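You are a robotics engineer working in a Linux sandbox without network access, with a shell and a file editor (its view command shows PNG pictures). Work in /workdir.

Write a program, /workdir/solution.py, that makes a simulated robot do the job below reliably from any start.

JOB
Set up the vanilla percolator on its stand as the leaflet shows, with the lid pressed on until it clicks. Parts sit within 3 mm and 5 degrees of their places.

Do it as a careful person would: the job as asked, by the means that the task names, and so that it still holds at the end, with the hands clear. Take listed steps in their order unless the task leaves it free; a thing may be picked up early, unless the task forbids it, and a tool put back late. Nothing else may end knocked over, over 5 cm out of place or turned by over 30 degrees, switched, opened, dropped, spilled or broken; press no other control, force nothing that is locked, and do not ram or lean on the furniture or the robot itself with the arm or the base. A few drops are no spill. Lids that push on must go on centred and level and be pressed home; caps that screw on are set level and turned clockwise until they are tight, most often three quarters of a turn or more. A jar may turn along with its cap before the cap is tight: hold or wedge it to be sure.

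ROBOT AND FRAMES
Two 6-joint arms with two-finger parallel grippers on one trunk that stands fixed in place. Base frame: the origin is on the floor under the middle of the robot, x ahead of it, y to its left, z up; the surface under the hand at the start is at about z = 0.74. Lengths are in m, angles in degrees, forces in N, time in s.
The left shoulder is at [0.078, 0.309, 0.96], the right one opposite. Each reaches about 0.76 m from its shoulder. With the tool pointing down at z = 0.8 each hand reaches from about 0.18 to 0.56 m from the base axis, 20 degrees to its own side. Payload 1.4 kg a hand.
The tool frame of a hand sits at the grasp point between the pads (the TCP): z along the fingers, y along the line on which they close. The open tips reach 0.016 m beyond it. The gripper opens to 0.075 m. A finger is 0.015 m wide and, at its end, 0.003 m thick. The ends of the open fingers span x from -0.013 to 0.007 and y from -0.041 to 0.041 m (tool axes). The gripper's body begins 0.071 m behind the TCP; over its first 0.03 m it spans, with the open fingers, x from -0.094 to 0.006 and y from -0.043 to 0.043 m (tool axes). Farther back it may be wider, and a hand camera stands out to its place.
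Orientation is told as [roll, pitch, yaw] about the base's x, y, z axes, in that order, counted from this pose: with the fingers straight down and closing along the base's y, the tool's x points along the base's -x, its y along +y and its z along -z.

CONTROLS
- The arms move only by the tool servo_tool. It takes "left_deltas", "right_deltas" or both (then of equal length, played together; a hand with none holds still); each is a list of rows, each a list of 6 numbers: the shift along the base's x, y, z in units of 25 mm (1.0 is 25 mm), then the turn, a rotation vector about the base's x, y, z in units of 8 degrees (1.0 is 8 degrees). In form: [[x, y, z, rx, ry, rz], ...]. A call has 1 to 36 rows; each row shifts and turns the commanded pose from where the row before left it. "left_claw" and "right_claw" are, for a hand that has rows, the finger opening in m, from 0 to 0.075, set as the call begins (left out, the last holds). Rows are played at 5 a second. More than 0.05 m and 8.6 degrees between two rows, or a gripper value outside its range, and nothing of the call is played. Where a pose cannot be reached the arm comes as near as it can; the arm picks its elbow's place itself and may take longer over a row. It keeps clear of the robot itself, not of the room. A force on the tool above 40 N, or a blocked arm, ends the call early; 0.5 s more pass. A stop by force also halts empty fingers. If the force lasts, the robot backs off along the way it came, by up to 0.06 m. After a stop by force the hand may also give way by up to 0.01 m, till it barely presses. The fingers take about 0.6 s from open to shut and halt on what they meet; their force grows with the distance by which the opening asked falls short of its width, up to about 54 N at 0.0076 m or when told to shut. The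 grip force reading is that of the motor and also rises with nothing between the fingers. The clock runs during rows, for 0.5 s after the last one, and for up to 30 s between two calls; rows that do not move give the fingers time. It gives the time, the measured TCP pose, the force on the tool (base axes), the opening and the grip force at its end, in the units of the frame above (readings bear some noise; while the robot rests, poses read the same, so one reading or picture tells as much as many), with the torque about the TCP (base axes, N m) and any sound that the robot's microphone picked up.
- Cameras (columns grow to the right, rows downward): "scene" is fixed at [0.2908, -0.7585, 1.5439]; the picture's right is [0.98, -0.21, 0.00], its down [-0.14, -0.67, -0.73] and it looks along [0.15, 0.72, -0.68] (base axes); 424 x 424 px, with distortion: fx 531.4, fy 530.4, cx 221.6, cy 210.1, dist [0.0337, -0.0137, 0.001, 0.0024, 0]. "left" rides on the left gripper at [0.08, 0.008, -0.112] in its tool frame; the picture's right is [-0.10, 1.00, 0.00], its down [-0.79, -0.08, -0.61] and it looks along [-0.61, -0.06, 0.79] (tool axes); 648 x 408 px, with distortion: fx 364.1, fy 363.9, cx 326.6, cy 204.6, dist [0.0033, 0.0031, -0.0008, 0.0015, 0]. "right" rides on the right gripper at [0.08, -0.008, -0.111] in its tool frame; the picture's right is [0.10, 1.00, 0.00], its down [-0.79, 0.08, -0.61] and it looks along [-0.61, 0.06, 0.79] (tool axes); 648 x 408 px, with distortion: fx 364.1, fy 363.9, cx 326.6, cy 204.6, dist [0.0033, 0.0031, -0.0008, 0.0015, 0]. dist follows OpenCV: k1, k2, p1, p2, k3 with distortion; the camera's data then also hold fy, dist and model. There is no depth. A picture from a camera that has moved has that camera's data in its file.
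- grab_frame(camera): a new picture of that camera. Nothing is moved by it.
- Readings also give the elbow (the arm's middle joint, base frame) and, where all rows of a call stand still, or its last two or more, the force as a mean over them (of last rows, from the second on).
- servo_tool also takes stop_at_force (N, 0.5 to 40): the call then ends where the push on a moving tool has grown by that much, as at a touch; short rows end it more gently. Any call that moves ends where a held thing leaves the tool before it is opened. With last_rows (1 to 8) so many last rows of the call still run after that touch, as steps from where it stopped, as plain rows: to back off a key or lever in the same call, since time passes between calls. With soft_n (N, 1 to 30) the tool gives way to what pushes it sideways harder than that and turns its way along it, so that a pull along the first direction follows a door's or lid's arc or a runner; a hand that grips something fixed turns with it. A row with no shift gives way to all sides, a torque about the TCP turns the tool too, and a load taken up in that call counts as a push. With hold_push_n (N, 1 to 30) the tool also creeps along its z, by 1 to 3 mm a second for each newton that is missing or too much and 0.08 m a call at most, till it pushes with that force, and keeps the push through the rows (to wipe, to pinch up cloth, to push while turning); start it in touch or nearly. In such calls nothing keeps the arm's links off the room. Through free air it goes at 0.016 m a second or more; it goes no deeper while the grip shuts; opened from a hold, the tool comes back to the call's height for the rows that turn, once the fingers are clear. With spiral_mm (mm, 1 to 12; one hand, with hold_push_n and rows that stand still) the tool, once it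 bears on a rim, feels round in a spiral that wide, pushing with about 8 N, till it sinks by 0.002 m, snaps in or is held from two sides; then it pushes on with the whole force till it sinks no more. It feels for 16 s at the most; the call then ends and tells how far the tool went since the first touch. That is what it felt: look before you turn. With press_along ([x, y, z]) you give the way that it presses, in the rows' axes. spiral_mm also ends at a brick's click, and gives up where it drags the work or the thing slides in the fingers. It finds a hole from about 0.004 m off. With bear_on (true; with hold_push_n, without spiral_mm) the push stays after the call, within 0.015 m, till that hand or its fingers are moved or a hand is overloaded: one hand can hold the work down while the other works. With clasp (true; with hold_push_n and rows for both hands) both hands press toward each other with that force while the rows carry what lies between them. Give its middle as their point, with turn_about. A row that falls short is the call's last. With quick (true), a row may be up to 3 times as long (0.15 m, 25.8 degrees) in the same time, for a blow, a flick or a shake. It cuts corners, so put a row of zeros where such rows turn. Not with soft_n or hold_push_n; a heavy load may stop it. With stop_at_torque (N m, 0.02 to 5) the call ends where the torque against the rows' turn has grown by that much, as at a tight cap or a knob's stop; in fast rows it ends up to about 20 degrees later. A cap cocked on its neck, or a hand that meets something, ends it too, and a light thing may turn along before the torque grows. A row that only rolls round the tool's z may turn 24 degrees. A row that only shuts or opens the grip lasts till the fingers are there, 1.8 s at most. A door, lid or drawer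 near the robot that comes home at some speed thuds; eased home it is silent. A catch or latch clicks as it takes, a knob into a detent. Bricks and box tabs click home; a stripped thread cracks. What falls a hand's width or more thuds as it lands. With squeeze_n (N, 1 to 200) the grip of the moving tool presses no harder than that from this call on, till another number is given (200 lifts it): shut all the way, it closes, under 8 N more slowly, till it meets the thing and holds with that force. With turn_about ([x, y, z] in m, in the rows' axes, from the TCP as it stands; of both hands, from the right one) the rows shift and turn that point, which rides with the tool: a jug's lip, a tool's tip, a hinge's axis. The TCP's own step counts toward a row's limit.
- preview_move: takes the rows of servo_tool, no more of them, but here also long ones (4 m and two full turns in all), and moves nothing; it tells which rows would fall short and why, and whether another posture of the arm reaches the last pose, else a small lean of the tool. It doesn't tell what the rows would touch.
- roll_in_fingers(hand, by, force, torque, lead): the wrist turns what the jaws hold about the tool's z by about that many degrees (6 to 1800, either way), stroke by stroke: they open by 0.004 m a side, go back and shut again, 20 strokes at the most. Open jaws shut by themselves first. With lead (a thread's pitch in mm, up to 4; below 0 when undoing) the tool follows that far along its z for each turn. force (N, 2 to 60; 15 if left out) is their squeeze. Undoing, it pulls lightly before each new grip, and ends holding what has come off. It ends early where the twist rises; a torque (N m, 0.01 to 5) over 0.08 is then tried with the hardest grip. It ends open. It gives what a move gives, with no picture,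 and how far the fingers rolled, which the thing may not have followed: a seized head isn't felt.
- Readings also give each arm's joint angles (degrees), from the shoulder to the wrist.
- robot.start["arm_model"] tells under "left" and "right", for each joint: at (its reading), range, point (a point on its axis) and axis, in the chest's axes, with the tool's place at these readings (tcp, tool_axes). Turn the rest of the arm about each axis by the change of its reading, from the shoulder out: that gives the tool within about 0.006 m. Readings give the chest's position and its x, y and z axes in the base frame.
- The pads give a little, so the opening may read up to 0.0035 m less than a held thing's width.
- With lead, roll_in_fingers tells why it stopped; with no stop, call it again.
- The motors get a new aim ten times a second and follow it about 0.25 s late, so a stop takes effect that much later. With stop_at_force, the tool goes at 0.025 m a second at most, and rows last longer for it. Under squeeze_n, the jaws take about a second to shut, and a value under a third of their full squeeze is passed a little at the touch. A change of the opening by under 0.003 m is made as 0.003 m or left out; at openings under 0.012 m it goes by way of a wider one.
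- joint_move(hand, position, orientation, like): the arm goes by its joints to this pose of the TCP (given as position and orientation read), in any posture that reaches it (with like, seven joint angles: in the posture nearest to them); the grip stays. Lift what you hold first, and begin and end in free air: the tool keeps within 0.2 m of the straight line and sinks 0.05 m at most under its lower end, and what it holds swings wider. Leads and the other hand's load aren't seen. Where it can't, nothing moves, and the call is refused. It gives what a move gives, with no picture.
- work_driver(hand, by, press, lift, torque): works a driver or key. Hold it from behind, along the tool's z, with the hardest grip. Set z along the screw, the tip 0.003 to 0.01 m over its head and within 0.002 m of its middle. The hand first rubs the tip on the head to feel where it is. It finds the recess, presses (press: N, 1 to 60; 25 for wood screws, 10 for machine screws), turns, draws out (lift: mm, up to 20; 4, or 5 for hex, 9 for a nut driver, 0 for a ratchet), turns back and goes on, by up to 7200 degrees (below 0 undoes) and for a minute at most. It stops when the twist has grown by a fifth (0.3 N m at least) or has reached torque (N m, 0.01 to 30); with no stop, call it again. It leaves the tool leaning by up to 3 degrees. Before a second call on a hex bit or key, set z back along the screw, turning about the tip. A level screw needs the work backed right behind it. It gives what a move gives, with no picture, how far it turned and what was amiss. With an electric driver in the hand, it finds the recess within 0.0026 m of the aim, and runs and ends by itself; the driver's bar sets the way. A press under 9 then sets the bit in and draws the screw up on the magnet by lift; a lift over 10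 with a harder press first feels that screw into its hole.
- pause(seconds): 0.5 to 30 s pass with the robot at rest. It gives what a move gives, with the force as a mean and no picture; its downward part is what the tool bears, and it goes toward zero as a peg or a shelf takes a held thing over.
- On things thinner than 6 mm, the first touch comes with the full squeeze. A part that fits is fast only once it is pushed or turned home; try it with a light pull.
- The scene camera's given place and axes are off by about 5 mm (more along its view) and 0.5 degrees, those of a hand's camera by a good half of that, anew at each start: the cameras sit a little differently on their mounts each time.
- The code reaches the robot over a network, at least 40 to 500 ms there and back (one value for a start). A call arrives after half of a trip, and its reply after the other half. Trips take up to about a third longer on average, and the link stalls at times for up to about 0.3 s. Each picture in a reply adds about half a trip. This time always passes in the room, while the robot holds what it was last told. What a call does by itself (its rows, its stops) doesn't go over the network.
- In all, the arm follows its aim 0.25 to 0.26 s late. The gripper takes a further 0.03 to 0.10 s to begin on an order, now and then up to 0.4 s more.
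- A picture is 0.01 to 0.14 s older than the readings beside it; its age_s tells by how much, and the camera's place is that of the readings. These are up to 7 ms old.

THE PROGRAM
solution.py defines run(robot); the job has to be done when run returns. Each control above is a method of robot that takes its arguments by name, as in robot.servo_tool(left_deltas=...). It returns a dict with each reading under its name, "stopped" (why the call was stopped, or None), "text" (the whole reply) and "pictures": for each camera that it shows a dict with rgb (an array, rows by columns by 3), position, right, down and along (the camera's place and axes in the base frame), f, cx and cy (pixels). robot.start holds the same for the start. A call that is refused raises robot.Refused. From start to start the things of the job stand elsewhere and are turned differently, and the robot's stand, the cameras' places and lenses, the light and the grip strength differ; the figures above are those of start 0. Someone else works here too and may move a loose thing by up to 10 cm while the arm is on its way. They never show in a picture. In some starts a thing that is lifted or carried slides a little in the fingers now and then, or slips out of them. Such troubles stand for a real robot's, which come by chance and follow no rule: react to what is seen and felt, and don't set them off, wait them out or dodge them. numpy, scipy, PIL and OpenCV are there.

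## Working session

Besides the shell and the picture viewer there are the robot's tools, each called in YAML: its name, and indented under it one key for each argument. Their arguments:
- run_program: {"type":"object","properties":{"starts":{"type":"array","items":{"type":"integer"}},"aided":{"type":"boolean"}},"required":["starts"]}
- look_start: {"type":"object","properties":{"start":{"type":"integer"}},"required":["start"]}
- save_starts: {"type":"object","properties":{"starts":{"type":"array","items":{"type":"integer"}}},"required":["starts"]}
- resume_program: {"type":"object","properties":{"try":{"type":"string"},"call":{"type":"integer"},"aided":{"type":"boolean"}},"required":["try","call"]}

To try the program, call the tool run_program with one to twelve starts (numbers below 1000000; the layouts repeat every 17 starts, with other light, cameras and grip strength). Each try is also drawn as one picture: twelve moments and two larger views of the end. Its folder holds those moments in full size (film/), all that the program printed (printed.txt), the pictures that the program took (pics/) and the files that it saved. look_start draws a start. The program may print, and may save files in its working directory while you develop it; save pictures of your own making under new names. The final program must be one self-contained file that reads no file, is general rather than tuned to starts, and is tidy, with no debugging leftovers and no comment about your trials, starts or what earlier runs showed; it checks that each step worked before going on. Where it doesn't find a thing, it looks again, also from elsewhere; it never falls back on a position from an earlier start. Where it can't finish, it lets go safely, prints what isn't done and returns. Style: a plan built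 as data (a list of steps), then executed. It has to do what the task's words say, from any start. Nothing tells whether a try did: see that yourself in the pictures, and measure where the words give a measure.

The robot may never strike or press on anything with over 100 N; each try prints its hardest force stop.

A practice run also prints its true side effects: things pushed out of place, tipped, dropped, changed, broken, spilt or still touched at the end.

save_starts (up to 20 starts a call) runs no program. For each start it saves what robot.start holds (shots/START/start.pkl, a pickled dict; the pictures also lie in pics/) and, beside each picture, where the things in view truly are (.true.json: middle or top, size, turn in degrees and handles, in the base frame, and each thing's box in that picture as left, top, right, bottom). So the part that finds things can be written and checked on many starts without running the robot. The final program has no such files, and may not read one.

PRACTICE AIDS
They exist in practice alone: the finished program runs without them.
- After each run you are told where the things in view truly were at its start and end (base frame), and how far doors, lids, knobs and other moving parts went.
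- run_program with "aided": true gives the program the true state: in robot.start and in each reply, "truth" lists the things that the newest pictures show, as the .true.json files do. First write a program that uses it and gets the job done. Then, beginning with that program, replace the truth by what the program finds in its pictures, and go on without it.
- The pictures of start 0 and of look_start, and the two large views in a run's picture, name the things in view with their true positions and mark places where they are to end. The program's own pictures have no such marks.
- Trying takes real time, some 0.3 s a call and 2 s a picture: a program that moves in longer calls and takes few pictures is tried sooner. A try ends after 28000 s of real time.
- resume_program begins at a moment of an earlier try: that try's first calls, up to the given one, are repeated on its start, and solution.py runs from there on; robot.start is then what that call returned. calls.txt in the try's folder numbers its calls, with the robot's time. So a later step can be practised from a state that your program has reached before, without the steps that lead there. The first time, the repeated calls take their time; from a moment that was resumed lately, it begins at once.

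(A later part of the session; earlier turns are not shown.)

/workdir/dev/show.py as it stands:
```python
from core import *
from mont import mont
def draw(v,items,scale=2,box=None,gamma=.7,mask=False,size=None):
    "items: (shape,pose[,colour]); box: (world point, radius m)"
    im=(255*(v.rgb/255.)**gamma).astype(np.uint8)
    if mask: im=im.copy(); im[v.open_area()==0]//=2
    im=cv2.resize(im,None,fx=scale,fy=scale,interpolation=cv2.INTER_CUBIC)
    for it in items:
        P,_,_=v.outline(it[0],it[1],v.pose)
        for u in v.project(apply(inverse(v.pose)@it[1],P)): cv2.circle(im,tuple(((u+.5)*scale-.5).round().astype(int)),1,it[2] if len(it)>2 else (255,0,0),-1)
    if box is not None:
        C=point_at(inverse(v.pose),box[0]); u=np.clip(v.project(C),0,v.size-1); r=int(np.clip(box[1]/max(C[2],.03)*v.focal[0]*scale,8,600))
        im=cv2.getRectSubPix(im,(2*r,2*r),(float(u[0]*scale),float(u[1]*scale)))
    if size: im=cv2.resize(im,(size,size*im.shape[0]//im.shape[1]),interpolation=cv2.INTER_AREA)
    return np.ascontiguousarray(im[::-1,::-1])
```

```bash
cd /workdir; cat src/j_work.py src/k_run.py
```

```text
# ---------------------------------------------------------------- handling the parts

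SQUEEZE = 30
FIRM_TOUCH = 12


def preview(cell, side, name, tool):
    """Makes sure from above that all is as it was, before a hand goes down to a pose at a part. Returns the views."""
    ahead = axis_of(tool) - tool[:3, 0]
    view = look_at(cell, side, middle_of(name, cell.places[name]), 0.25, 58 * DEG,
                   heading=math.atan2(ahead[1], ahead[0]))
    if view:
        review(cell, view)
        if sight_rest(cell, name, [view]) > 6 * MM:
            raise Trouble(f"the {name} has shifted")
    return [view] if view else []


def take(cell, move):
    """Grips a part and lifts it clear."""
    side, name, width = move.side, move.hold.name, move.hold.width

    def grasp(share=0):
        return shifted(cell.places[name] @ move.grasp, share * move.way_in)

    views = preview(cell, side, name, grasp())
    cell.travel(side, grasp(1), wide(width))
    cell.settle(side, grasp(1), 3 * MM, 4 * MM, 3 * MM)
    away = cell.tool(side)
    try:
        for share in (0.3, 0):
            views.append(cell.look(side))
            review(cell, views[-1])
            pose = cell.places[name]
            if sight_rest(cell, name, views[-1:]) > 5 * MM:
                raise Trouble(f"the {name} has shifted")
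            cell.places[name] = refit(name, pose, views).pose
            cell.glide(side, grasp(share), 5 * MM, 3)
            cell.settle(side, grasp(share), 1.5 * MM, (1.2 + 6 * share) * MM, 2 * MM)
        if not width - 7.5 * MM < cell.grip(side, 0, squeeze_n=SQUEEZE) < width + 7.5 * MM:
            cell.grip(side, wide(width))
            cell.lose(name)
            raise Trouble(f"the fingers missed the {name}")
    except Trouble:
        cell.glide(side, away)
        raise
    pose, cell.sounds = cell.places.pop(name), []
    cell.holds[side] = Hold(name, inverse(cell.tool(side)) @ pose @ move.grasp @ move.hold.grip, cell.opening(side))
    rise = LIFT
    if length(origin(pose)[:2]) < 20 * MM:
        rise = max(rise, (origin(seat_of(cell, name)) - origin(pose))[2] + SEATS[name].clear * MM + 8 * MM)
    lifted = shifted(cell.tool(side), UP * rise)
    cell.trim(side, np.r_[UP * 2 * LOAD_SAG, 0, 0, 0])
    cell.glide(side, lifted, 4 * MM)
    sight_load(cell, side, [cell.look(side)])


def post_observer(cell, side, name, pose):
    """Brings the other hand's camera to where it sees a part from the side. Tells whether it is there."""
    mate, point = other(side), point_at(pose, [0, 0, 10 * MM])
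    own = unit((point - origin(cell.calibration.camera(side, cell.reading(side)))) * [1, 1, 0])
    across = np.cross(UP, own) * np.sign(dot(np.cross(UP, own), point - cell.shoulder(mate)))
    blockers = [(shape, place) for shape, place in cell.blockers(mate) if shape is not SHAPES[name]]
    tool = cell.vantage(mate, point, 0.26, 28 * DEG, subject=(SHAPES[name], pose, blockers),
                        heading=math.atan2(across[1], across[0]), pull=2)
    if tool is None or cell.route(mate, tool) is None:
        return False
    cell.travel(mate, tool, OPEN)
    return True


class Descent:
    """A held part on its way down to its seat, or to a resting place if one is given."""

    def __init__(self, cell, side, release, seat, rest=None):
        self.cell, self.side, self.seat, self.rest, self.eyes = cell, side, seat, rest, [side]
        self.hold, self.support = cell.holds[side], cell.places.get(seat.onto)
        self.rotation, self.way_out, self.drop = release

    def place(self):
        return seat_of(self.cell, self.hold.name) if self.rest is None else self.rest

    def goal(self, height):
        """The tool's pose with the part that far over its place. Past the last opening it makes for the middle."""
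        gates = np.array(self.seat.gates or [0]) * MM
        aim = np.clip(height, 0, gates.max())
        position = point_at(self.place(), UP * aim) + UP * (height - aim)
        if self.seat.onto and height < gates.min():
            position[:2] *= 0.5 + 0.5 * aim / gates.min()
        return frame(position, self.rotation) @ inverse(self.hold.grip)

    def tip(self):
        return origin(self.hold.grip)

    def height(self):
        return point_at(self.cell.tool(self.side), self.tip())[2] - origin(self.place())[2]

    def feasible(self):
        """Whether the hand can still go all the way down, as the part now sits in it."""
        cell, tools = self.cell, self.goal(self.drop + 3 * MM)[None]
        angles, room = cell.posture(self.side, tools)
        gaps = cell.clearance(self.side, tools, self.hold.width, angles=angles, parked=True)
        return room[0] > 0 and gaps[0] > -2 * MM

    def views(self):
        """Fresh views, placed by the part on which this one is to sit."""
        cell, onto = self.cell, self.seat.onto
        views = [cell.look(side) for side in self.eyes]
        if onto:
            fit = track(onto, self.support, about_middle(onto, [0.8, 0.8, 0.4], 1.2), views, enough=0.3)
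            if fit.quality > 0.45 and fit.matched.sum() > 22:
                cell.places[onto] = fit.pose
                for view, camera in zip(views, fit.cameras):
                    view.pose, view.doubt = camera, spread(0.1, 0.02)
            elif fit.quality < 0.2 and fit.shown.sum() > 80:
                cell.lose(onto)
                raise Trouble(f"the {onto} is no longer in its seat")
        return views

    def hover(self, height, across):
        self.cell.glide(self.side, self.goal(height), 4 * MM, 3)
        self.cell.settle(self.side, self.goal(height), across, 1.5 * MM, 2.5 * MM, self.tip())

    def sink(self, height):
        """Goes down to a height, easing the part past a rim that it meets. Tells whether it got there."""
        cell, side, goal = self.cell, self.side, self.goal(height)
        cell.glide(side, goal, 3 * MM, 3)
        for nudge in range(6):
            miss = cell.miss(side, goal, self.tip())
            if self.height() < max(height + 2.8 * MM, self.drop + 2.2 * MM):
                cell.trim(side, miss * [0.5, 0.5, 0.7, 0, 0, 0])
                return True
            if cell.reply[side + "_wrist_force"][2] > FIRM_TOUCH:
                break
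            stir = rotate(spin(2.4 * nudge), [0.5 * MM * nudge, 0, 0])
            cell.trim(side, np.r_[1.3 * miss[:2], -0.8 * MM, 0, 0, 0])
            cell.glide(side, shifted(goal, stir), rows=3)
        return False

    def sink_by_stages(self, height):
        top = self.height()
        stages = np.linspace(top, height, 1 + math.ceil(abs(top - height) / (15 * MM)))[1:]
        return all(self.sink(stage) for stage in stages)

    def lower(self):
        """Takes the part from over its place down to it, measuring before each opening."""
        for gate in np.array(self.seat.gates) * MM:
            if gate > self.drop:
                if self.height() > gate + 16 * MM and not self.sink_by_stages(gate + 12 * MM):
                    return False
                self.hover(gate + 4 * MM, 1.5 * MM)
                sight_load(self.cell, self.side, self.views())
                self.cell.settle(self.side, self.goal(gate + 4 * MM), 0.8 * MM, 2 * MM, 3 * MM, self.tip(), 4)
                if not self.sink(max(gate - 4.5 * MM, self.drop - MM)):
                    return False
        slack = min([8, *(gate / 2 for gate in self.seat.gates)]) * MM
        return self.sink_by_stages(self.drop - MM) or self.height() < self.drop + slack

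    def enter(self):
        """Brings the part over its place and down into it."""
        cell, side, name = self.cell, self.side, self.hold.name
        top = self.seat.clear * MM + HOVER
        cell.park(other(side))
        cell.travel(side, self.goal(top + 4 * MM))
        cell.settle(side, self.goal(top + 4 * MM), 3 * MM, 5 * MM, 5 * MM, self.tip())
        if post_observer(cell, side, name, cell.tool(side) @ self.hold.grip):
            self.eyes.append(other(side))
        for _ in range(4):
            if not sight_load(cell, side, self.views()) and self.rest is None:
                raise Trouble(f"cannot see how the {name} sits in the fingers")
            if not self.feasible():
                raise Trouble(f"the {name} has turned in the fingers")
            self.hover(top - 5 * MM, 1.5 * MM)
            try:
                if self.lower():
                    return
            except Trouble:
                self.back_out(top)
                raise
            self.back_out(top)
        raise Trouble(f"the {name} does not go in")

    def back_out(self, top):
        """Goes straight up again, with the part or, if it has slipped, without it."""
        cell, side = self.cell, self.side
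        if not cell.holds[side]:
            cell.grip(side, loose(self.hold.width))
        cell.trim(side, np.r_[UP * 5 * MM, 0, 0, 0])
        cell.glide(side, shifted(cell.tool(side), UP * max(0, top + 6 * MM - self.height())), 4 * MM)

    def run(self):
        """Sets the part down, lets go and measures where it has come to rest."""
        cell, side, name = self.cell, self.side, self.hold.name
        self.enter()
        tool = cell.tool(side)
        cell.places[name], cell.holds[side] = shifted(tool @ self.hold.grip, -UP * self.height()), None
        cell.grip(side, loose(self.hold.width))
        cell.trim(side, np.r_[UP * 4 * MM, 0, 0, 0])
        cell.glide(side, shifted(tool, self.way_out), 5 * MM)
        sight_rest(cell, name, self.views())


def set_down(cell, side, wish=None):
    """Leaves a held part on free ground; if it can be, in the pose that is wished."""
    name = cell.holds[side].name
    pose = cell.tool(side) @ cell.holds[side].grip
    steady = ([] if wish is None else [wish]) + free_rests(cell, name, pose)
    for rests, drop in (steady, 0), (steady, 9), (free_rests(cell, name, pose, [tilt_of(pose) / DEG]), 0):
        for rest in rests:
            in_cup = name == "body" and length(origin(rest) - origin(BODY_IN_CUP)) < MM
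            seat = Seat(clear=30, gates=(10,), drop=drop) if in_cup else Seat(clear=drop, drop=drop)
            release = best_release(cell, side, rest, seat)
            if release:
                return Descent(cell, side, release, seat, rest).run()
    raise Trouble(f"there is no place to set the {name} down")


def empty_hands(cell):
    for side in SIDES:
        if cell.holds[side]:
            set_down(cell, side)


def present_stances(cell, name):
    """The stances round a part as it rests now."""
    if name == "basket" and 45 * DEG < tilt_of(cell.places[name]) < 135 * DEG:
        check_ends(cell)
    return Stances(cell, name, cell.places[name])


def drag_disc(cell, side, tool, pull):
    """Slides the disc nearer, with the fingertips in its hole."""
    grasp = frame(-origin(cell.places["disc"])) @ tool

    def over(height):
        return shifted(grasp, origin(cell.places["disc"]) + UP * height * MM)

    preview(cell, side, "disc", tool)
    cell.grip(side, MM)
    cell.travel(side, over(28))
    cell.settle(side, over(28), 3 * MM, 4 * MM, 3 * MM)
    if sight_rest(cell, "disc", [cell.look(side)]) > 6 * MM:
        raise Trouble("the disc has shifted")
    cell.glide(side, over(6), 5 * MM)
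    cell.settle(side, over(6), point=UP * 16 * MM)
    cell.glide(side, over(-14), 4 * MM)
    cell.places["disc"] = shifted(cell.places["disc"], pull)
    try:
        cell.glide(side, over(-14), 3 * MM)
    finally:
        cell.glide(side, shifted(cell.tool(side), UP * 35 * MM), 5 * MM)
    cell.lose("disc")
    search(cell)


def relay(cell, start, end):
    """Puts a part where it can be gripped in a way that suits its seat. Tells whether it was moved."""
    move, drags = best_relay(cell, start, end), 0
    while not move and start.name == "disc" and drags < 3 and (drag := best_drag(cell)):
        drag_disc(cell, *drag)
        move, drags = best_relay(cell, present_stances(cell, "disc"), end), drags + 1
    if move:
        take(cell, move)
        set_down(cell, move.side, move.goal)
    return bool(move or drags)


def fetch(cell, name):
    """Takes a part up in a grip with which it can be put in its seat, and returns the hand."""
    empty_hands(cell)
    for _ in range(4):
        start, end = present_stances(cell, name), seat_stances(cell, name)
        move = best_move(start, end)
        if move:
            take(cell, move)
            return move.side
        if not relay(cell, start, end):
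            break
    raise Trouble(f"no hand can bring the {name} to its seat")
# ---------------------------------------------------------------- pressing

# The arm is soft, so a command straight down would push at a slant and tip the percolator over.
# Each joint is therefore offset by just what its share of the wanted force takes.
JOINT_STIFFNESS = np.array([80, 80, 80, 10, 10, 10.0])  # N m per radian
FINGERTIP = np.array([5, 0, 16]) * MM
LID_TOP = 43.4 * MM
PRESS_FORCES = np.arange(4, 37, 4)


def clicked(cell):
    return any(word in sound for sound in cell.sounds for word in ("snap", "click"))


def pressing_stance(cell):
    """The hand and the most upright tool pose with which both fingertips rest on the lid, beside its knob."""
    top = point_at(cell.places["lid"], UP * LID_TOP)
    for lean in np.arange(20, 50, 2) * DEG:
        for side in sides_near(cell, top):
            ahead = unit((top - cell.shoulder(side)) * [1, 1, 0])
            tool = tool_pose(top - 12 * MM * ahead, lean, math.atan2(ahead[1], ahead[0])) @ frame(-FINGERTIP)
            if cell.posture(side, np.array([tool, shifted(tool, UP * 22 * MM)]))[1].min() > 4 * DEG:
                return side, tool, ahead
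    raise Impasse("no hand reaches the top of the lid")


def push(cell, side, direction):
    """Pushes with the fingertips, harder step by step, till a click is heard or they start to wander."""
    chain, base, touch = cell.chains[side], inverse(cell.calibration.world_from_base()), cell.tool(side)
    angles = chain.solve(cell.reading(side))[0]
    links = chain.links(angles)
    levers = point_at(base @ touch, FINGERTIP) - point_at(links, chain.points)
    give = dot(np.cross(levers, rotate(base, direction)), rotate(links, chain.axes)) / JOINT_STIFFNESS
    reached = 0
    for force in PRESS_FORCES:
        cell.play(side, chain.pose(angles + np.outer(np.linspace(reached, force, 5)[1:], give)))
        reached = force
        if clicked(cell) or length(cell.miss(side, touch, FINGERTIP)[:2]) > 7 * MM:
            break
    cell.play(side, chain.pose(angles + np.outer(np.linspace(reached, 0, 12)[1:], give)))


# ---------------------------------------------------------------- the job

ATTEMPTS = 7


def make_way(cell):
    """Sets forward any part that the growing percolator would put out of reach."""
    empty_hands(cell)
    for index, name in enumerate(SEATS):
        if index and length(middle_of(name, cell.places[name])[:2]) < 0.2:
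            with cell.supposing({below: seat_of(cell, below) for below in list(SEATS)[:index]}):
                end = seat_stances(cell, name)
                shut_in = not best_move(Stances(cell, name, cell.places[name]), end, COST_LIMIT / 2)
            if shut_in:
                relay(cell, present_stances(cell, name), end)


def install(cell, name):
    """Puts a part in its seat."""
    if not in_seat(cell, name):
        side = cell.holder(name) or fetch(cell, name)
        hold = cell.holds[side]
        hold.tries += 1
        release = best_release(cell, side, frame(origin(seat_of(cell, name))), SEATS[name])
        if not release or hold.tries > 2:
            set_down(cell, side)
            raise Trouble(f"the {name} needs a new grip")
        Descent(cell, side, release, SEATS[name]).run()
        if not in_seat(cell, name):
            raise Trouble(f"the {name} does not sit right")
    if name not in cell.seated:
        cell.seated.append(name)


def views_of_stack(cell):
    point = middle_of("body", cell.places["body"]) + UP * 0.02
    views = [view for side in SIDES if (view := look_at(cell, side, point, 0.3, 25 * DEG))]
    if not views:
        raise Trouble("neither hand gets a view of the percolator")
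    return views


def press_lid(cell):
    """Presses the lid down till it clicks."""
    if clicked(cell):
        return
    side, tool, ahead = pressing_stance(cell)
    cell.park(other(side))
    cell.travel(side, shifted(tool, UP * 22 * MM), 28 * MM)
    try:
        for height, across in ((22 * MM, 2.5 * MM), (5 * MM, 1.5 * MM)):
            cell.glide(side, shifted(tool, UP * height), 4 * MM)
            cell.settle(side, shifted(tool, UP * height), across, point=FINGERTIP)
        cell.glide(side, shifted(tool, -UP * 3 * MM), 2 * MM)
        push(cell, side, ahead * math.tan(10 * DEG) - UP)
    finally:
        cell.trims[side] = np.zeros(6)
        cell.glide(side, shifted(tool, UP * 25 * MM), 6 * MM)
    if not clicked(cell):
        sight_rest(cell, "lid", views_of_stack(cell))
        if not in_seat(cell, "lid"):
            cell.unseat("lid")
        raise Trouble("the lid has not clicked")


def inspect(cell):
    """Looks at the finished percolator from both sides."""
    views = views_of_stack(cell)
    for name in ("lid", "body", "plate"):
        sight_rest(cell, name, views)
        if not in_seat(cell, name):
            raise Impasse(f"the {name} is out of its seat")


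def withdraw(cell):
    """Leaves nothing in the hands, and takes them clear of everything."""
    for side in SIDES:
        for action in (set_down, Cell.park) if cell.holds[side] else (Cell.park,):
            try:
                action(cell, side)
            except (Trouble, cell.robot.Refused) as trouble:
                print(f"While withdrawing: {trouble}.")


@dataclass(frozen=True)
class Step:
    text: str
    action: Callable
    parts: tuple = ()


PLAN = [Step("find the parts", search),
        Step("bring hidden parts forward", make_way),
        Step("stand the beaker in the ring", install, ("beaker",)),
        Step("put the bridge plate on the pins", install, ("plate",)),
        Step("hang the body in the plate", install, ("body",)),
        Step("lower the sieve into the body", install, ("sieve",)),
        Step("slide the basket over the stem", install, ("basket",)),
        Step("put the spreader disc on the stem", install, ("disc",)),
        Step("put the lid on", install, ("lid",)),
        Step("press the lid till it clicks", press_lid),
        Step("check the percolator", inspect)]


def execute(cell, plan):
    """Works through the steps, going back to one that has come undone. Returns those that are left."""
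    index, failures = 0, Counter()
    while index < len(plan) and failures[index] < ATTEMPTS:
        step = plan[index]
        try:
            search(cell)
            step.action(cell, *step.parts)
            index += 1
        except (Trouble, cell.robot.Refused) as trouble:
            print(f"Trying to {step.text}: {trouble}.")
            failures[index] += 1
            index = next((number for number in range(index) if not set(plan[number].parts) <= set(cell.seated)), index)
        except Impasse as impasse:
            print(f"Giving up: {impasse}.")
            break
    return plan[index:]


def run(robot):
    cell = Cell(robot)
    left = execute(cell, PLAN)
    withdraw(cell)
    print("Not done: " + "; ".join(step.text for step in left) + "." if left else "The percolator is set up.")
```

```bash
cd /workdir/dev; cat fitv.py; cat log.py; cat rec.py; cat x9.py; cat x4.py; cat state.py; ls ../runs/028_start148 | head -30
```

```text
"""fitv.py RUN n1 n2 ... : draws the logged fits whose call number is given -> /tmp/fit.png"""
import sys,pickle; sys.path.insert(0,'/workdir/dev')
from show import *
def fits(run):
    f=open(f'/workdir/runs/{run}/fits.pkl','rb')
    while True:
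        try: yield pickle.load(f)
        except EOFError: return
def shape_of(k): return SHAPES[k] if k in SHAPES else FIXTURES if k=='FIXTURES' else hand_shape(k)
def view_of(d):
    v=View.__new__(View); v.__dict__.update(d); v.rgb=cv2.imdecode(d['rgb'],1); v.hand=(hand_shape(d['hand'][0]),d['hand'][1]); v.blockers=[(shape_of(k),p) for k,p in d['blockers']]; return v
if __name__=='__main__':
    ims=[]; want=[a.split(':') for a in sys.argv[2:]]
    for n,who,name,pose,cams,views in fits(sys.argv[1]):
        if any(int(w[0])==n and (len(w)==1 or w[1]==name) for w in want):
            for d,cam in zip(views,cams):
                v=view_of(d); print(n,who,name,v.side,'doubt mm/deg',(np.sqrt(np.diag(v.doubt))/np.r_[[MM]*3,[DEG]*3]).round(2),'cam',(origin(v.pose)*1e3).round(),'moved',(twist_between(v.pose,cam)/np.r_[[MM]*3,[DEG]*3]).round(1))
                v.pose=cam
                ims.append(draw(v,[(RIG,WORLD,(0,255,0)),(SHAPES[name],pose)],scale=1))
    rows=[np.hstack(ims[i:i+2]+[np.zeros_like(ims[0])]*(len(ims[i:i+2])==1)) for i in range(0,len(ims),2)]
    cv2.imwrite('/tmp/fit.png',np.vstack(rows)[...,::-1])
_log=open('log.txt','w'); _T0=time.time()
def log(*a):
    _log.write(' '.join(str(x) for x in a)+'\n'); _log.flush()
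def mm(v,k=1): return np.array2string(np.asarray(v)*1e3,precision=k,suppress_small=True,floatmode='fixed',separator=' ').replace('  ',' ')
def pose_txt(p): return '%s tilt %.1f'%(mm(origin(p)),tilt_of(p)/DEG)
def wrap(owner,name,after):
    f=owner[name] if isinstance(owner,dict) else getattr(owner,name)
    def g(*a,**k):
        r=f(*a,**k); after(r,*a,**k); return r
    owner.__setitem__(name,g) if isinstance(owner,dict) else setattr(owner,name,g)
G=globals(); CELL=[None]
def _play(self,side,aims,opening=None,_f=Cell.play,**o):
    CELL[0]=self; who=next(n for n in (sys._getframe(1).f_code.co_name,sys._getframe(2).f_code.co_name,sys._getframe(3).f_code.co_name) if n not in ('glide','_drop_play'))
    try: _f(self,side,aims,opening,**o)
    finally:
        r=self.reply; h=self.holds[side]; T=self.tool(side); extra=[l for l in r['text'].splitlines() if ':' in l and not l.startswith(('left','right','time','chest','stop'))]
        log('#%d t%.0f %s %s n%d'%(self.robot.n,r['time'],side[0],who,len(aims)),(h.name+' '+pose_txt(T@h.grip)) if h else mm(origin(T)),'lag',mm(origin(self.reading(side))-origin(self.aims[side])),'F',r[side+'_wrist_force'],'w%.1f'%(self.opening(side)*1e3),'STOP '+str(r['stopped']) if r['stopped'] else '',*extra)
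Cell.play=_play
_fits=open('fits.pkl','wb')
def _track(fit,name,pose,doubt,views,*_,**__):
    who=sys._getframe(2).f_code.co_name
    if not views: return
    log('  #%d %s %s q%.2f m%s/%s'%(CELL[0].robot.n,who,name,fit.quality,fit.matched.round().astype(int),fit.shown),pose_txt(fit.pose),'moved',mm(origin(fit.pose)-origin(pose)),'%.1fdeg'%(angle_between(axis_of(pose),axis_of(fit.pose))/DEG),truth_txt(name,fit.pose))
    pickle.dump((CELL[0].robot.n,who,name,fit.pose,fit.cameras,[dict(v.__dict__,cached={},explained=[],rgb=cv2.imencode('.jpg',v.rgb,[1,95])[1],hand=(round(CELL[0].opening(v.side)/MM),v.hand[1]),blockers=[(key_of(s),p) for s,p in v.blockers]) for v in views]),_fits); _fits.flush()
def key_of(s):
    for k,v in SHAPES.items():
        if v is s: return k
    return 'FIXTURES' if s is FIXTURES else next(k for k in range(80) if hand_shape(k) is s)
NAMES={'beaker':'receiving beaker','plate':'bridge plate','body':'percolator body','sieve':'stemmed sieve','basket':'vanilla basket','disc':'spreader disc','lid':'percolator lid'}
STAND_AT=[None]
def truth_txt(name,pose):
    R=CELL[0].robot; t=R.truth.get(NAMES[name])
    if STAND_AT[0] is None and 'bridge plate' in R.truth: c=R.truth['bridge plate']['centre']; STAND_AT[0]=np.array([c[0]-.08,c[1]-.2,.748])
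    if not t or t['call']<R.n-1 or STAND_AT[0] is None: return ''
    return 'ERR '+mm(middle_of(name,pose)-(np.array(t['centre'])-STAND_AT[0]))+' truetilt %s'%t['tilt']
wrap(G,'track',_track)
wrap(G,'best_move',lambda m,a,b,*x,**k:x or k or log('move',a.name,m and '%s a%.0f cost %.1f'%(m.side,angle_between(axis_of(inverse(m.hold.grip)),-UP)/DEG,m.cost)))
wrap(G,'identify',lambda h,cell,views,*_:log('identify',len(views),'missing',cell.missing(),'hints',[mm(x,0) for x in h],{k:pose_txt(p) for k,p in cell.places.items() if k not in cell.seated}))
def _tr(self,*a): Exception.__init__(self,*a); log('TROUBLE',*a)
Trouble.__init__=_tr
import pickle,time,sys,traceback
class Recorder:
    "logs every reply, so that a try can be replayed offline"
    def __init__(s,robot):
        s.r=robot; s.start=robot.start; s.Refused=robot.Refused; s.f=open('rec.pkl','wb'); s.put('start',{},robot.start); s.n=0; s.truth={}; s.note(robot.start)
    def put(s,name,k,r): pickle.dump((name,k,r),s.f); s.f.flush()
    def note(s,r):
        for t in r.get('truth') or []: s.truth[t['name']]=dict(t,call=s.n)
    def __getattr__(s,name):
        def call(**k):
            s.n+=1; r=getattr(s.r,name)(**k); s.put(name,k,r); s.note(r); return r
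        return call
# forced drops: each listed part is let go once, early in its first carry
import re as _re
_seed=int(_re.search(r'start(\d+)',os.getcwd())[1]); _rnd=np.random.default_rng(_seed)
_DROPS={n:int(_rnd.integers(2,9)) for n in ('beaker','plate','body','sieve','basket') if _rnd.random()<0.7}
def _drop_play(self,side,aims,opening=None,_f=Cell.play,**o):
    h=self.holds[side]
    if h and h.name in _DROPS and sys._getframe(1).f_code.co_name=='travel' and len(aims)>14:
        k=_DROPS.pop(h.name); _f(self,side,aims[:k],opening,**o)
        log('FORCED DROP',h.name,pose_txt(self.tool(side)@h.grip)); self.lose(h.name)
        _f(self,side,aims[k:k+3],min(OPEN,h.width+5*MM)); _f(self,side,[self.aims[side]]*3,0.0,squeeze_n=30)
        raise Trouble(f"the {h.name} was dropped")
    _f(self,side,aims,opening,**o)
Cell.play=_drop_play
import os
def _step(step):
    def action(c,*parts):
        log('=====',step.text); pickle.dump(state_of(c),open('state_%d.pkl'%c.robot.n,'wb')); step.action(c,*parts)
    return Step(step.text,action,step.parts)
for _n in ('take','set_down','check_ends','push','drag_disc'):
    def _w(f,n):
        def g(*a,**k): log('--',n); return f(*a,**k)
        return g
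    G[_n]=_w(G[_n],_n)
wrap(G,'best_relay',lambda m,c,a,b:log('RELAY',a.name,m and '%s cost %.1f to %s'%(m.side,m.cost,pose_txt(m.goal))))
print=lambda *a,_p=print:(log('PRINT',*a),_p(*a))
def run(robot):
    robot=Recorder(robot); plan=[_step(s) for s in PLAN]
    if os.path.exists('/workdir/dev/resume.txt'):
        path,first=open('/workdir/dev/resume.txt').read().split(); c=revive(robot,path); plan=plan[int(first):]
    else: c=Cell(robot)
    CELL[0]=c
    try:
        left=execute(c,plan); withdraw(c)
        print('LEFT' if left else 'DONE',[s.text for s in left[:1]],round(time.time()-_T0),round(time.process_time()))
    except Exception:
        log(traceback.format_exc()); print(traceback.format_exc()[-400:])
def state_of(c):
    return dict(cal={k:v for k,v in c.calibration.__dict__.items() if k!='chains'},chains={s:ch.__dict__ for s,ch in c.chains.items()},aims=c.aims,trims=c.trims,places=c.places,seated=c.seated,last_seen=c.last_seen,sounds=c.sounds,
        holds={s:h and h.__dict__ for s,h in c.holds.items()},fv={s:len(v) for s,v in c.finger_views.items()})
def revive(robot,path,reply=None):
    import pickle; d=pickle.load(open(path,'rb')); c=Cell.__new__(Cell); c.robot=robot; c.reply=reply or robot.start; c.sounds=[]; c.wary=False; c.mishaps=[]
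    c.chains={s:Chain.__new__(Chain) for s in SIDES}
    for s in SIDES: c.chains[s].__dict__.update(d['chains'][s])
    c.calibration=Calibration.__new__(Calibration); c.calibration.__dict__.update(d['cal'],chains=c.chains)
    c.aims,c.trims,c.places,c.seated,c.last_seen=d['aims'],d['trims'],d['places'],d['seated'],d.get('last_seen',{}); c.sounds=d.get('sounds',[])
    c.holds={s:h and Hold(**h) for s,h in d['holds'].items()}; c.finger_views={s:[None]*4 for s in SIDES}
    return c
calls.txt
film
film.png
fits.pkl
log.txt
pics
printed.txt
rec.pkl
solution.py
state_109.pkl
state_129.pkl
state_234.pkl
state_26.pkl
state_337.pkl
state_393.pkl
state_45.pkl
state_458.pkl
state_542.pkl
state_75.pkl
```

```bash
cd /workdir/dev; grep -n -i "beaker" ../runs/028_start148/printed.txt | head -60; cat ../build.py
```

```text
1:Trying to stand the beaker in the ring: the beaker was dropped.
"""python3 build.py [tail]: concatenates src/*.py into dev/core.py, and into solution.py (with a dev tail if one is named)"""
import glob,sys
text='\n\n'.join(open(f).read() for f in sorted(glob.glob('/workdir/src/*.py')))
open('/workdir/dev/core.py','w').write(text)
if len(sys.argv)>1:
    open('/workdir/solution.py','w').write(text if sys.argv[1]=='final' else text+'\n\n'+''.join(open(f'/workdir/dev/{t}.py').read()+'\n' for t in sys.argv[1:]))
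```

```bash
cd /workdir/dev; export OMP_NUM_THREADS=1 OPENBLAS_NUM_THREADS=1; sed -n 1,110p ../runs/028_start148/log.txt | cut -c1-220 | grep -n -i "beaker" | head -50; python3 fitv.py 028_start148 47 49 52 75
```

```text
18:===== stand the beaker in the ring
19:move beaker right a30 cost 0.3
23:  #29 sight_rest beaker q0.81 m[134]/[156] [-128.0 136.9  -2.0] tilt 15.4 moved [-0.1 -0.7 0.4] 0.2deg ERR [-0.4 -0.1 -0.2] truetilt 16
25:  #31 sight_rest beaker q0.68 m[113]/[156] [-128.9 135.9  -1.4] tilt 16.0 moved [-0.9 -1.0 0.5] 1.1deg ERR [-1.6 -1.5 0.3] truetilt 16
28:  #34 sight_rest beaker q0.64 m[106]/[156] [-128.8 135.9  -1.5] tilt 16.3 moved [-0.9 -0.7 0.4] 1.2deg ERR [-1.5 -1.6 0.2] truetilt 16
31:#37 t98 r <genexpr> n10 beaker [-128.4 134.3  30.9] tilt 15.7 lag [-1.5 -3.6 -4.6] F [1.8, 3.9, -1.6] w46.4 
32:  #38 sight_load beaker q0.53 m[82]/[144] [-129.7 135.2  30.8] tilt 15.3 moved [-1.2 0.7 -0.2] 0.7deg ERR [ 0.0 -0.8 0.6] truetilt 15
33:#39 t101 r <genexpr> n5 beaker [-122.2 123.8  70.7] tilt 14.2 lag [-2.1 -2.2 -3.1] F [-0.8, -0.2, -0.4] w46.1 
34:FORCED DROP beaker [-122.2 123.8  70.7] tilt 14.2
37:TROUBLE the beaker was dropped
38:PRINT Trying to stand the beaker in the ring: the beaker was dropped.
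41:  #45 recall beaker q0.16 m[10 41]/[156 156] [-120.3 121.8  71.4] tilt 14.5 moved [ 1.9 -2.1 0.8] 1.3deg ERR [ 68.8 -10.1 82.3] truetilt 90
42:  #45 recall beaker q0.29 m[34 42]/[113 140] [ 0.4 -0.8 16.1] tilt 2.5 moved [ 0.4 -0.8 -0.2] 2.5deg ERR [ 196.9 -134.9  27.9] truetilt 90
44:===== stand the beaker in the ring
45:move beaker right a60 cost -0.2
48:  #47 sight_rest beaker q0.51 m[85]/[156] [-220.3 149.0  15.9] tilt 90.6 moved [-0.7 0.5 0.9] 0.5deg ERR [-1.0 0.8 -0.3] truetilt 90
50:  #49 sight_rest beaker q0.44 m[73]/[156] [-220.4 148.2  18.3] tilt 93.1 moved [-0.1 -0.8 2.4] 2.6deg ERR [-0.9 0.3 0.8] truetilt 90
52:  #51 sight_rest beaker q0.47 m[78]/[156] [-219.6 148.1  20.8] tilt 95.4 moved [ 0.3 -0.9 3.3] 2.3deg ERR [-0.4 -0.0 2.2] truetilt 90
56:#55 t134 r <genexpr> n10 beaker [-221.0 148.2  52.7] tilt 95.1 lag [-1.5 -1.6 -4.4] F [0.3, 0.6, -1.4] w46.4 
57:  #56 sight_load beaker q0.43 m[65]/[141] [-220.2 148.3  53.3] tilt 95.8 moved [0.8 0.1 0.6] 0.9deg ERR [-0.9 -0.6 2.5] truetilt 90
58:#58 t147 r <genexpr> n49 beaker [-5.1 -1.1 41.0] tilt 0.9 lag [-4.4 -0.6 -2.0] F [-2.2, -0.6, 1.5] w45.9 
59:#59 t149 r <genexpr> n3 beaker [ 0.4 0.6 39.5] tilt 0.1 lag [-3.3 0.1 -1.0] F [-0.7, 0.3, -0.2] w45.9 
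61:  #62 sight_load beaker q0.58 m[86 49]/[143  82] [ 7.8 2.9 41.3] tilt 11.6 moved [5.8 1.9 1.4] 11.5deg ERR [ 0.2 -0.1 -2.5] truetilt 173
62:#63 t159 r <genexpr> n13 beaker [ 1.1 -0.2 30.6] tilt 0.6 lag [-2.9 -1.0 -0.8] F [-0.9, -0.2, -0.4] w45.9 
63:#64 t161 r <genexpr> n3 beaker [-0.2 -0.6 25.2] tilt 0.2 lag [-3.9 -1.2 -1.3] F [-0.9, -0.1, -0.5] w45.9 
64:  #66 sight_load beaker q0.55 m[76 52]/[143  80] [-1.5 -0.9 25.6] tilt 1.8 moved [-1.6 -0.5 0.3] 2.0deg ERR [-0.6 -0.6 -1.6] truetilt 175
65:#67 t164 r <genexpr> n3 beaker [ 2.3 0.4 25.5] tilt 1.2 lag [-2.4 -0.8 -0.1] F [-0.1, 0.2, -0.5] w45.9 
66:#68 t165 r <genexpr> n3 beaker [ 1.1 -0.9 23.4] tilt 0.7 lag [-2.1 -1.9 -1.5] F [0.1, -0.4, 1.5] w45.9 
67:#69 t166 r <genexpr> n3 beaker [ 0.5 -0.1 23.6] tilt 0.4 lag [-2.0 -1.8 -1.4] F [-0.1, -0.6, -0.5] w45.9 
68:#70 t168 r <genexpr> n3 beaker [ 0.8 0.5 15.6] tilt 0.3 lag [-1.5 -1.1 -1.0] F [-0.8, 0.3, -0.1] w45.9 
69:#71 t169 r <genexpr> n3 beaker [ 1.3 0.3 16.4] tilt 0.5 lag [-0.8 -1.2 0.4] F [3.0, 0.9, -0.2] w45.9 
72:  #75 sight_rest beaker q0.56 m[89 59]/[139 113] [ 0.7 0.1 16.3] tilt 0.4 moved [-0.7 -0.2 0.0] 0.9deg ERR [0.8 0.1 0.1] truetilt 180
47 sight_rest beaker right doubt mm/deg [0.45 0.41 0.4  0.06 0.07 0.05] cam [-284.  237.  225.] moved [ 0.  -0.   0.1 -0.   0.   0. ]
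49 sight_rest beaker right doubt mm/deg [0.46 0.49 0.46 0.15 0.1  0.07] cam [-192.  132.  186.] moved [ 0.  -0.1  0.1 -0.   0.   0. ]
75 sight_rest beaker right doubt mm/deg [0.24 0.19 0.16 0.05 0.07 0.05] cam [-157.  -10.   89.] moved [ 0. -0.  0. -0. -0. -0.]
75 sight_rest beaker left doubt mm/deg [0.34 0.42 0.37 0.06 0.06 0.07] cam [ 23. 331. 230.] moved [ 0.  0. -0. -0.  0. -0.]
```

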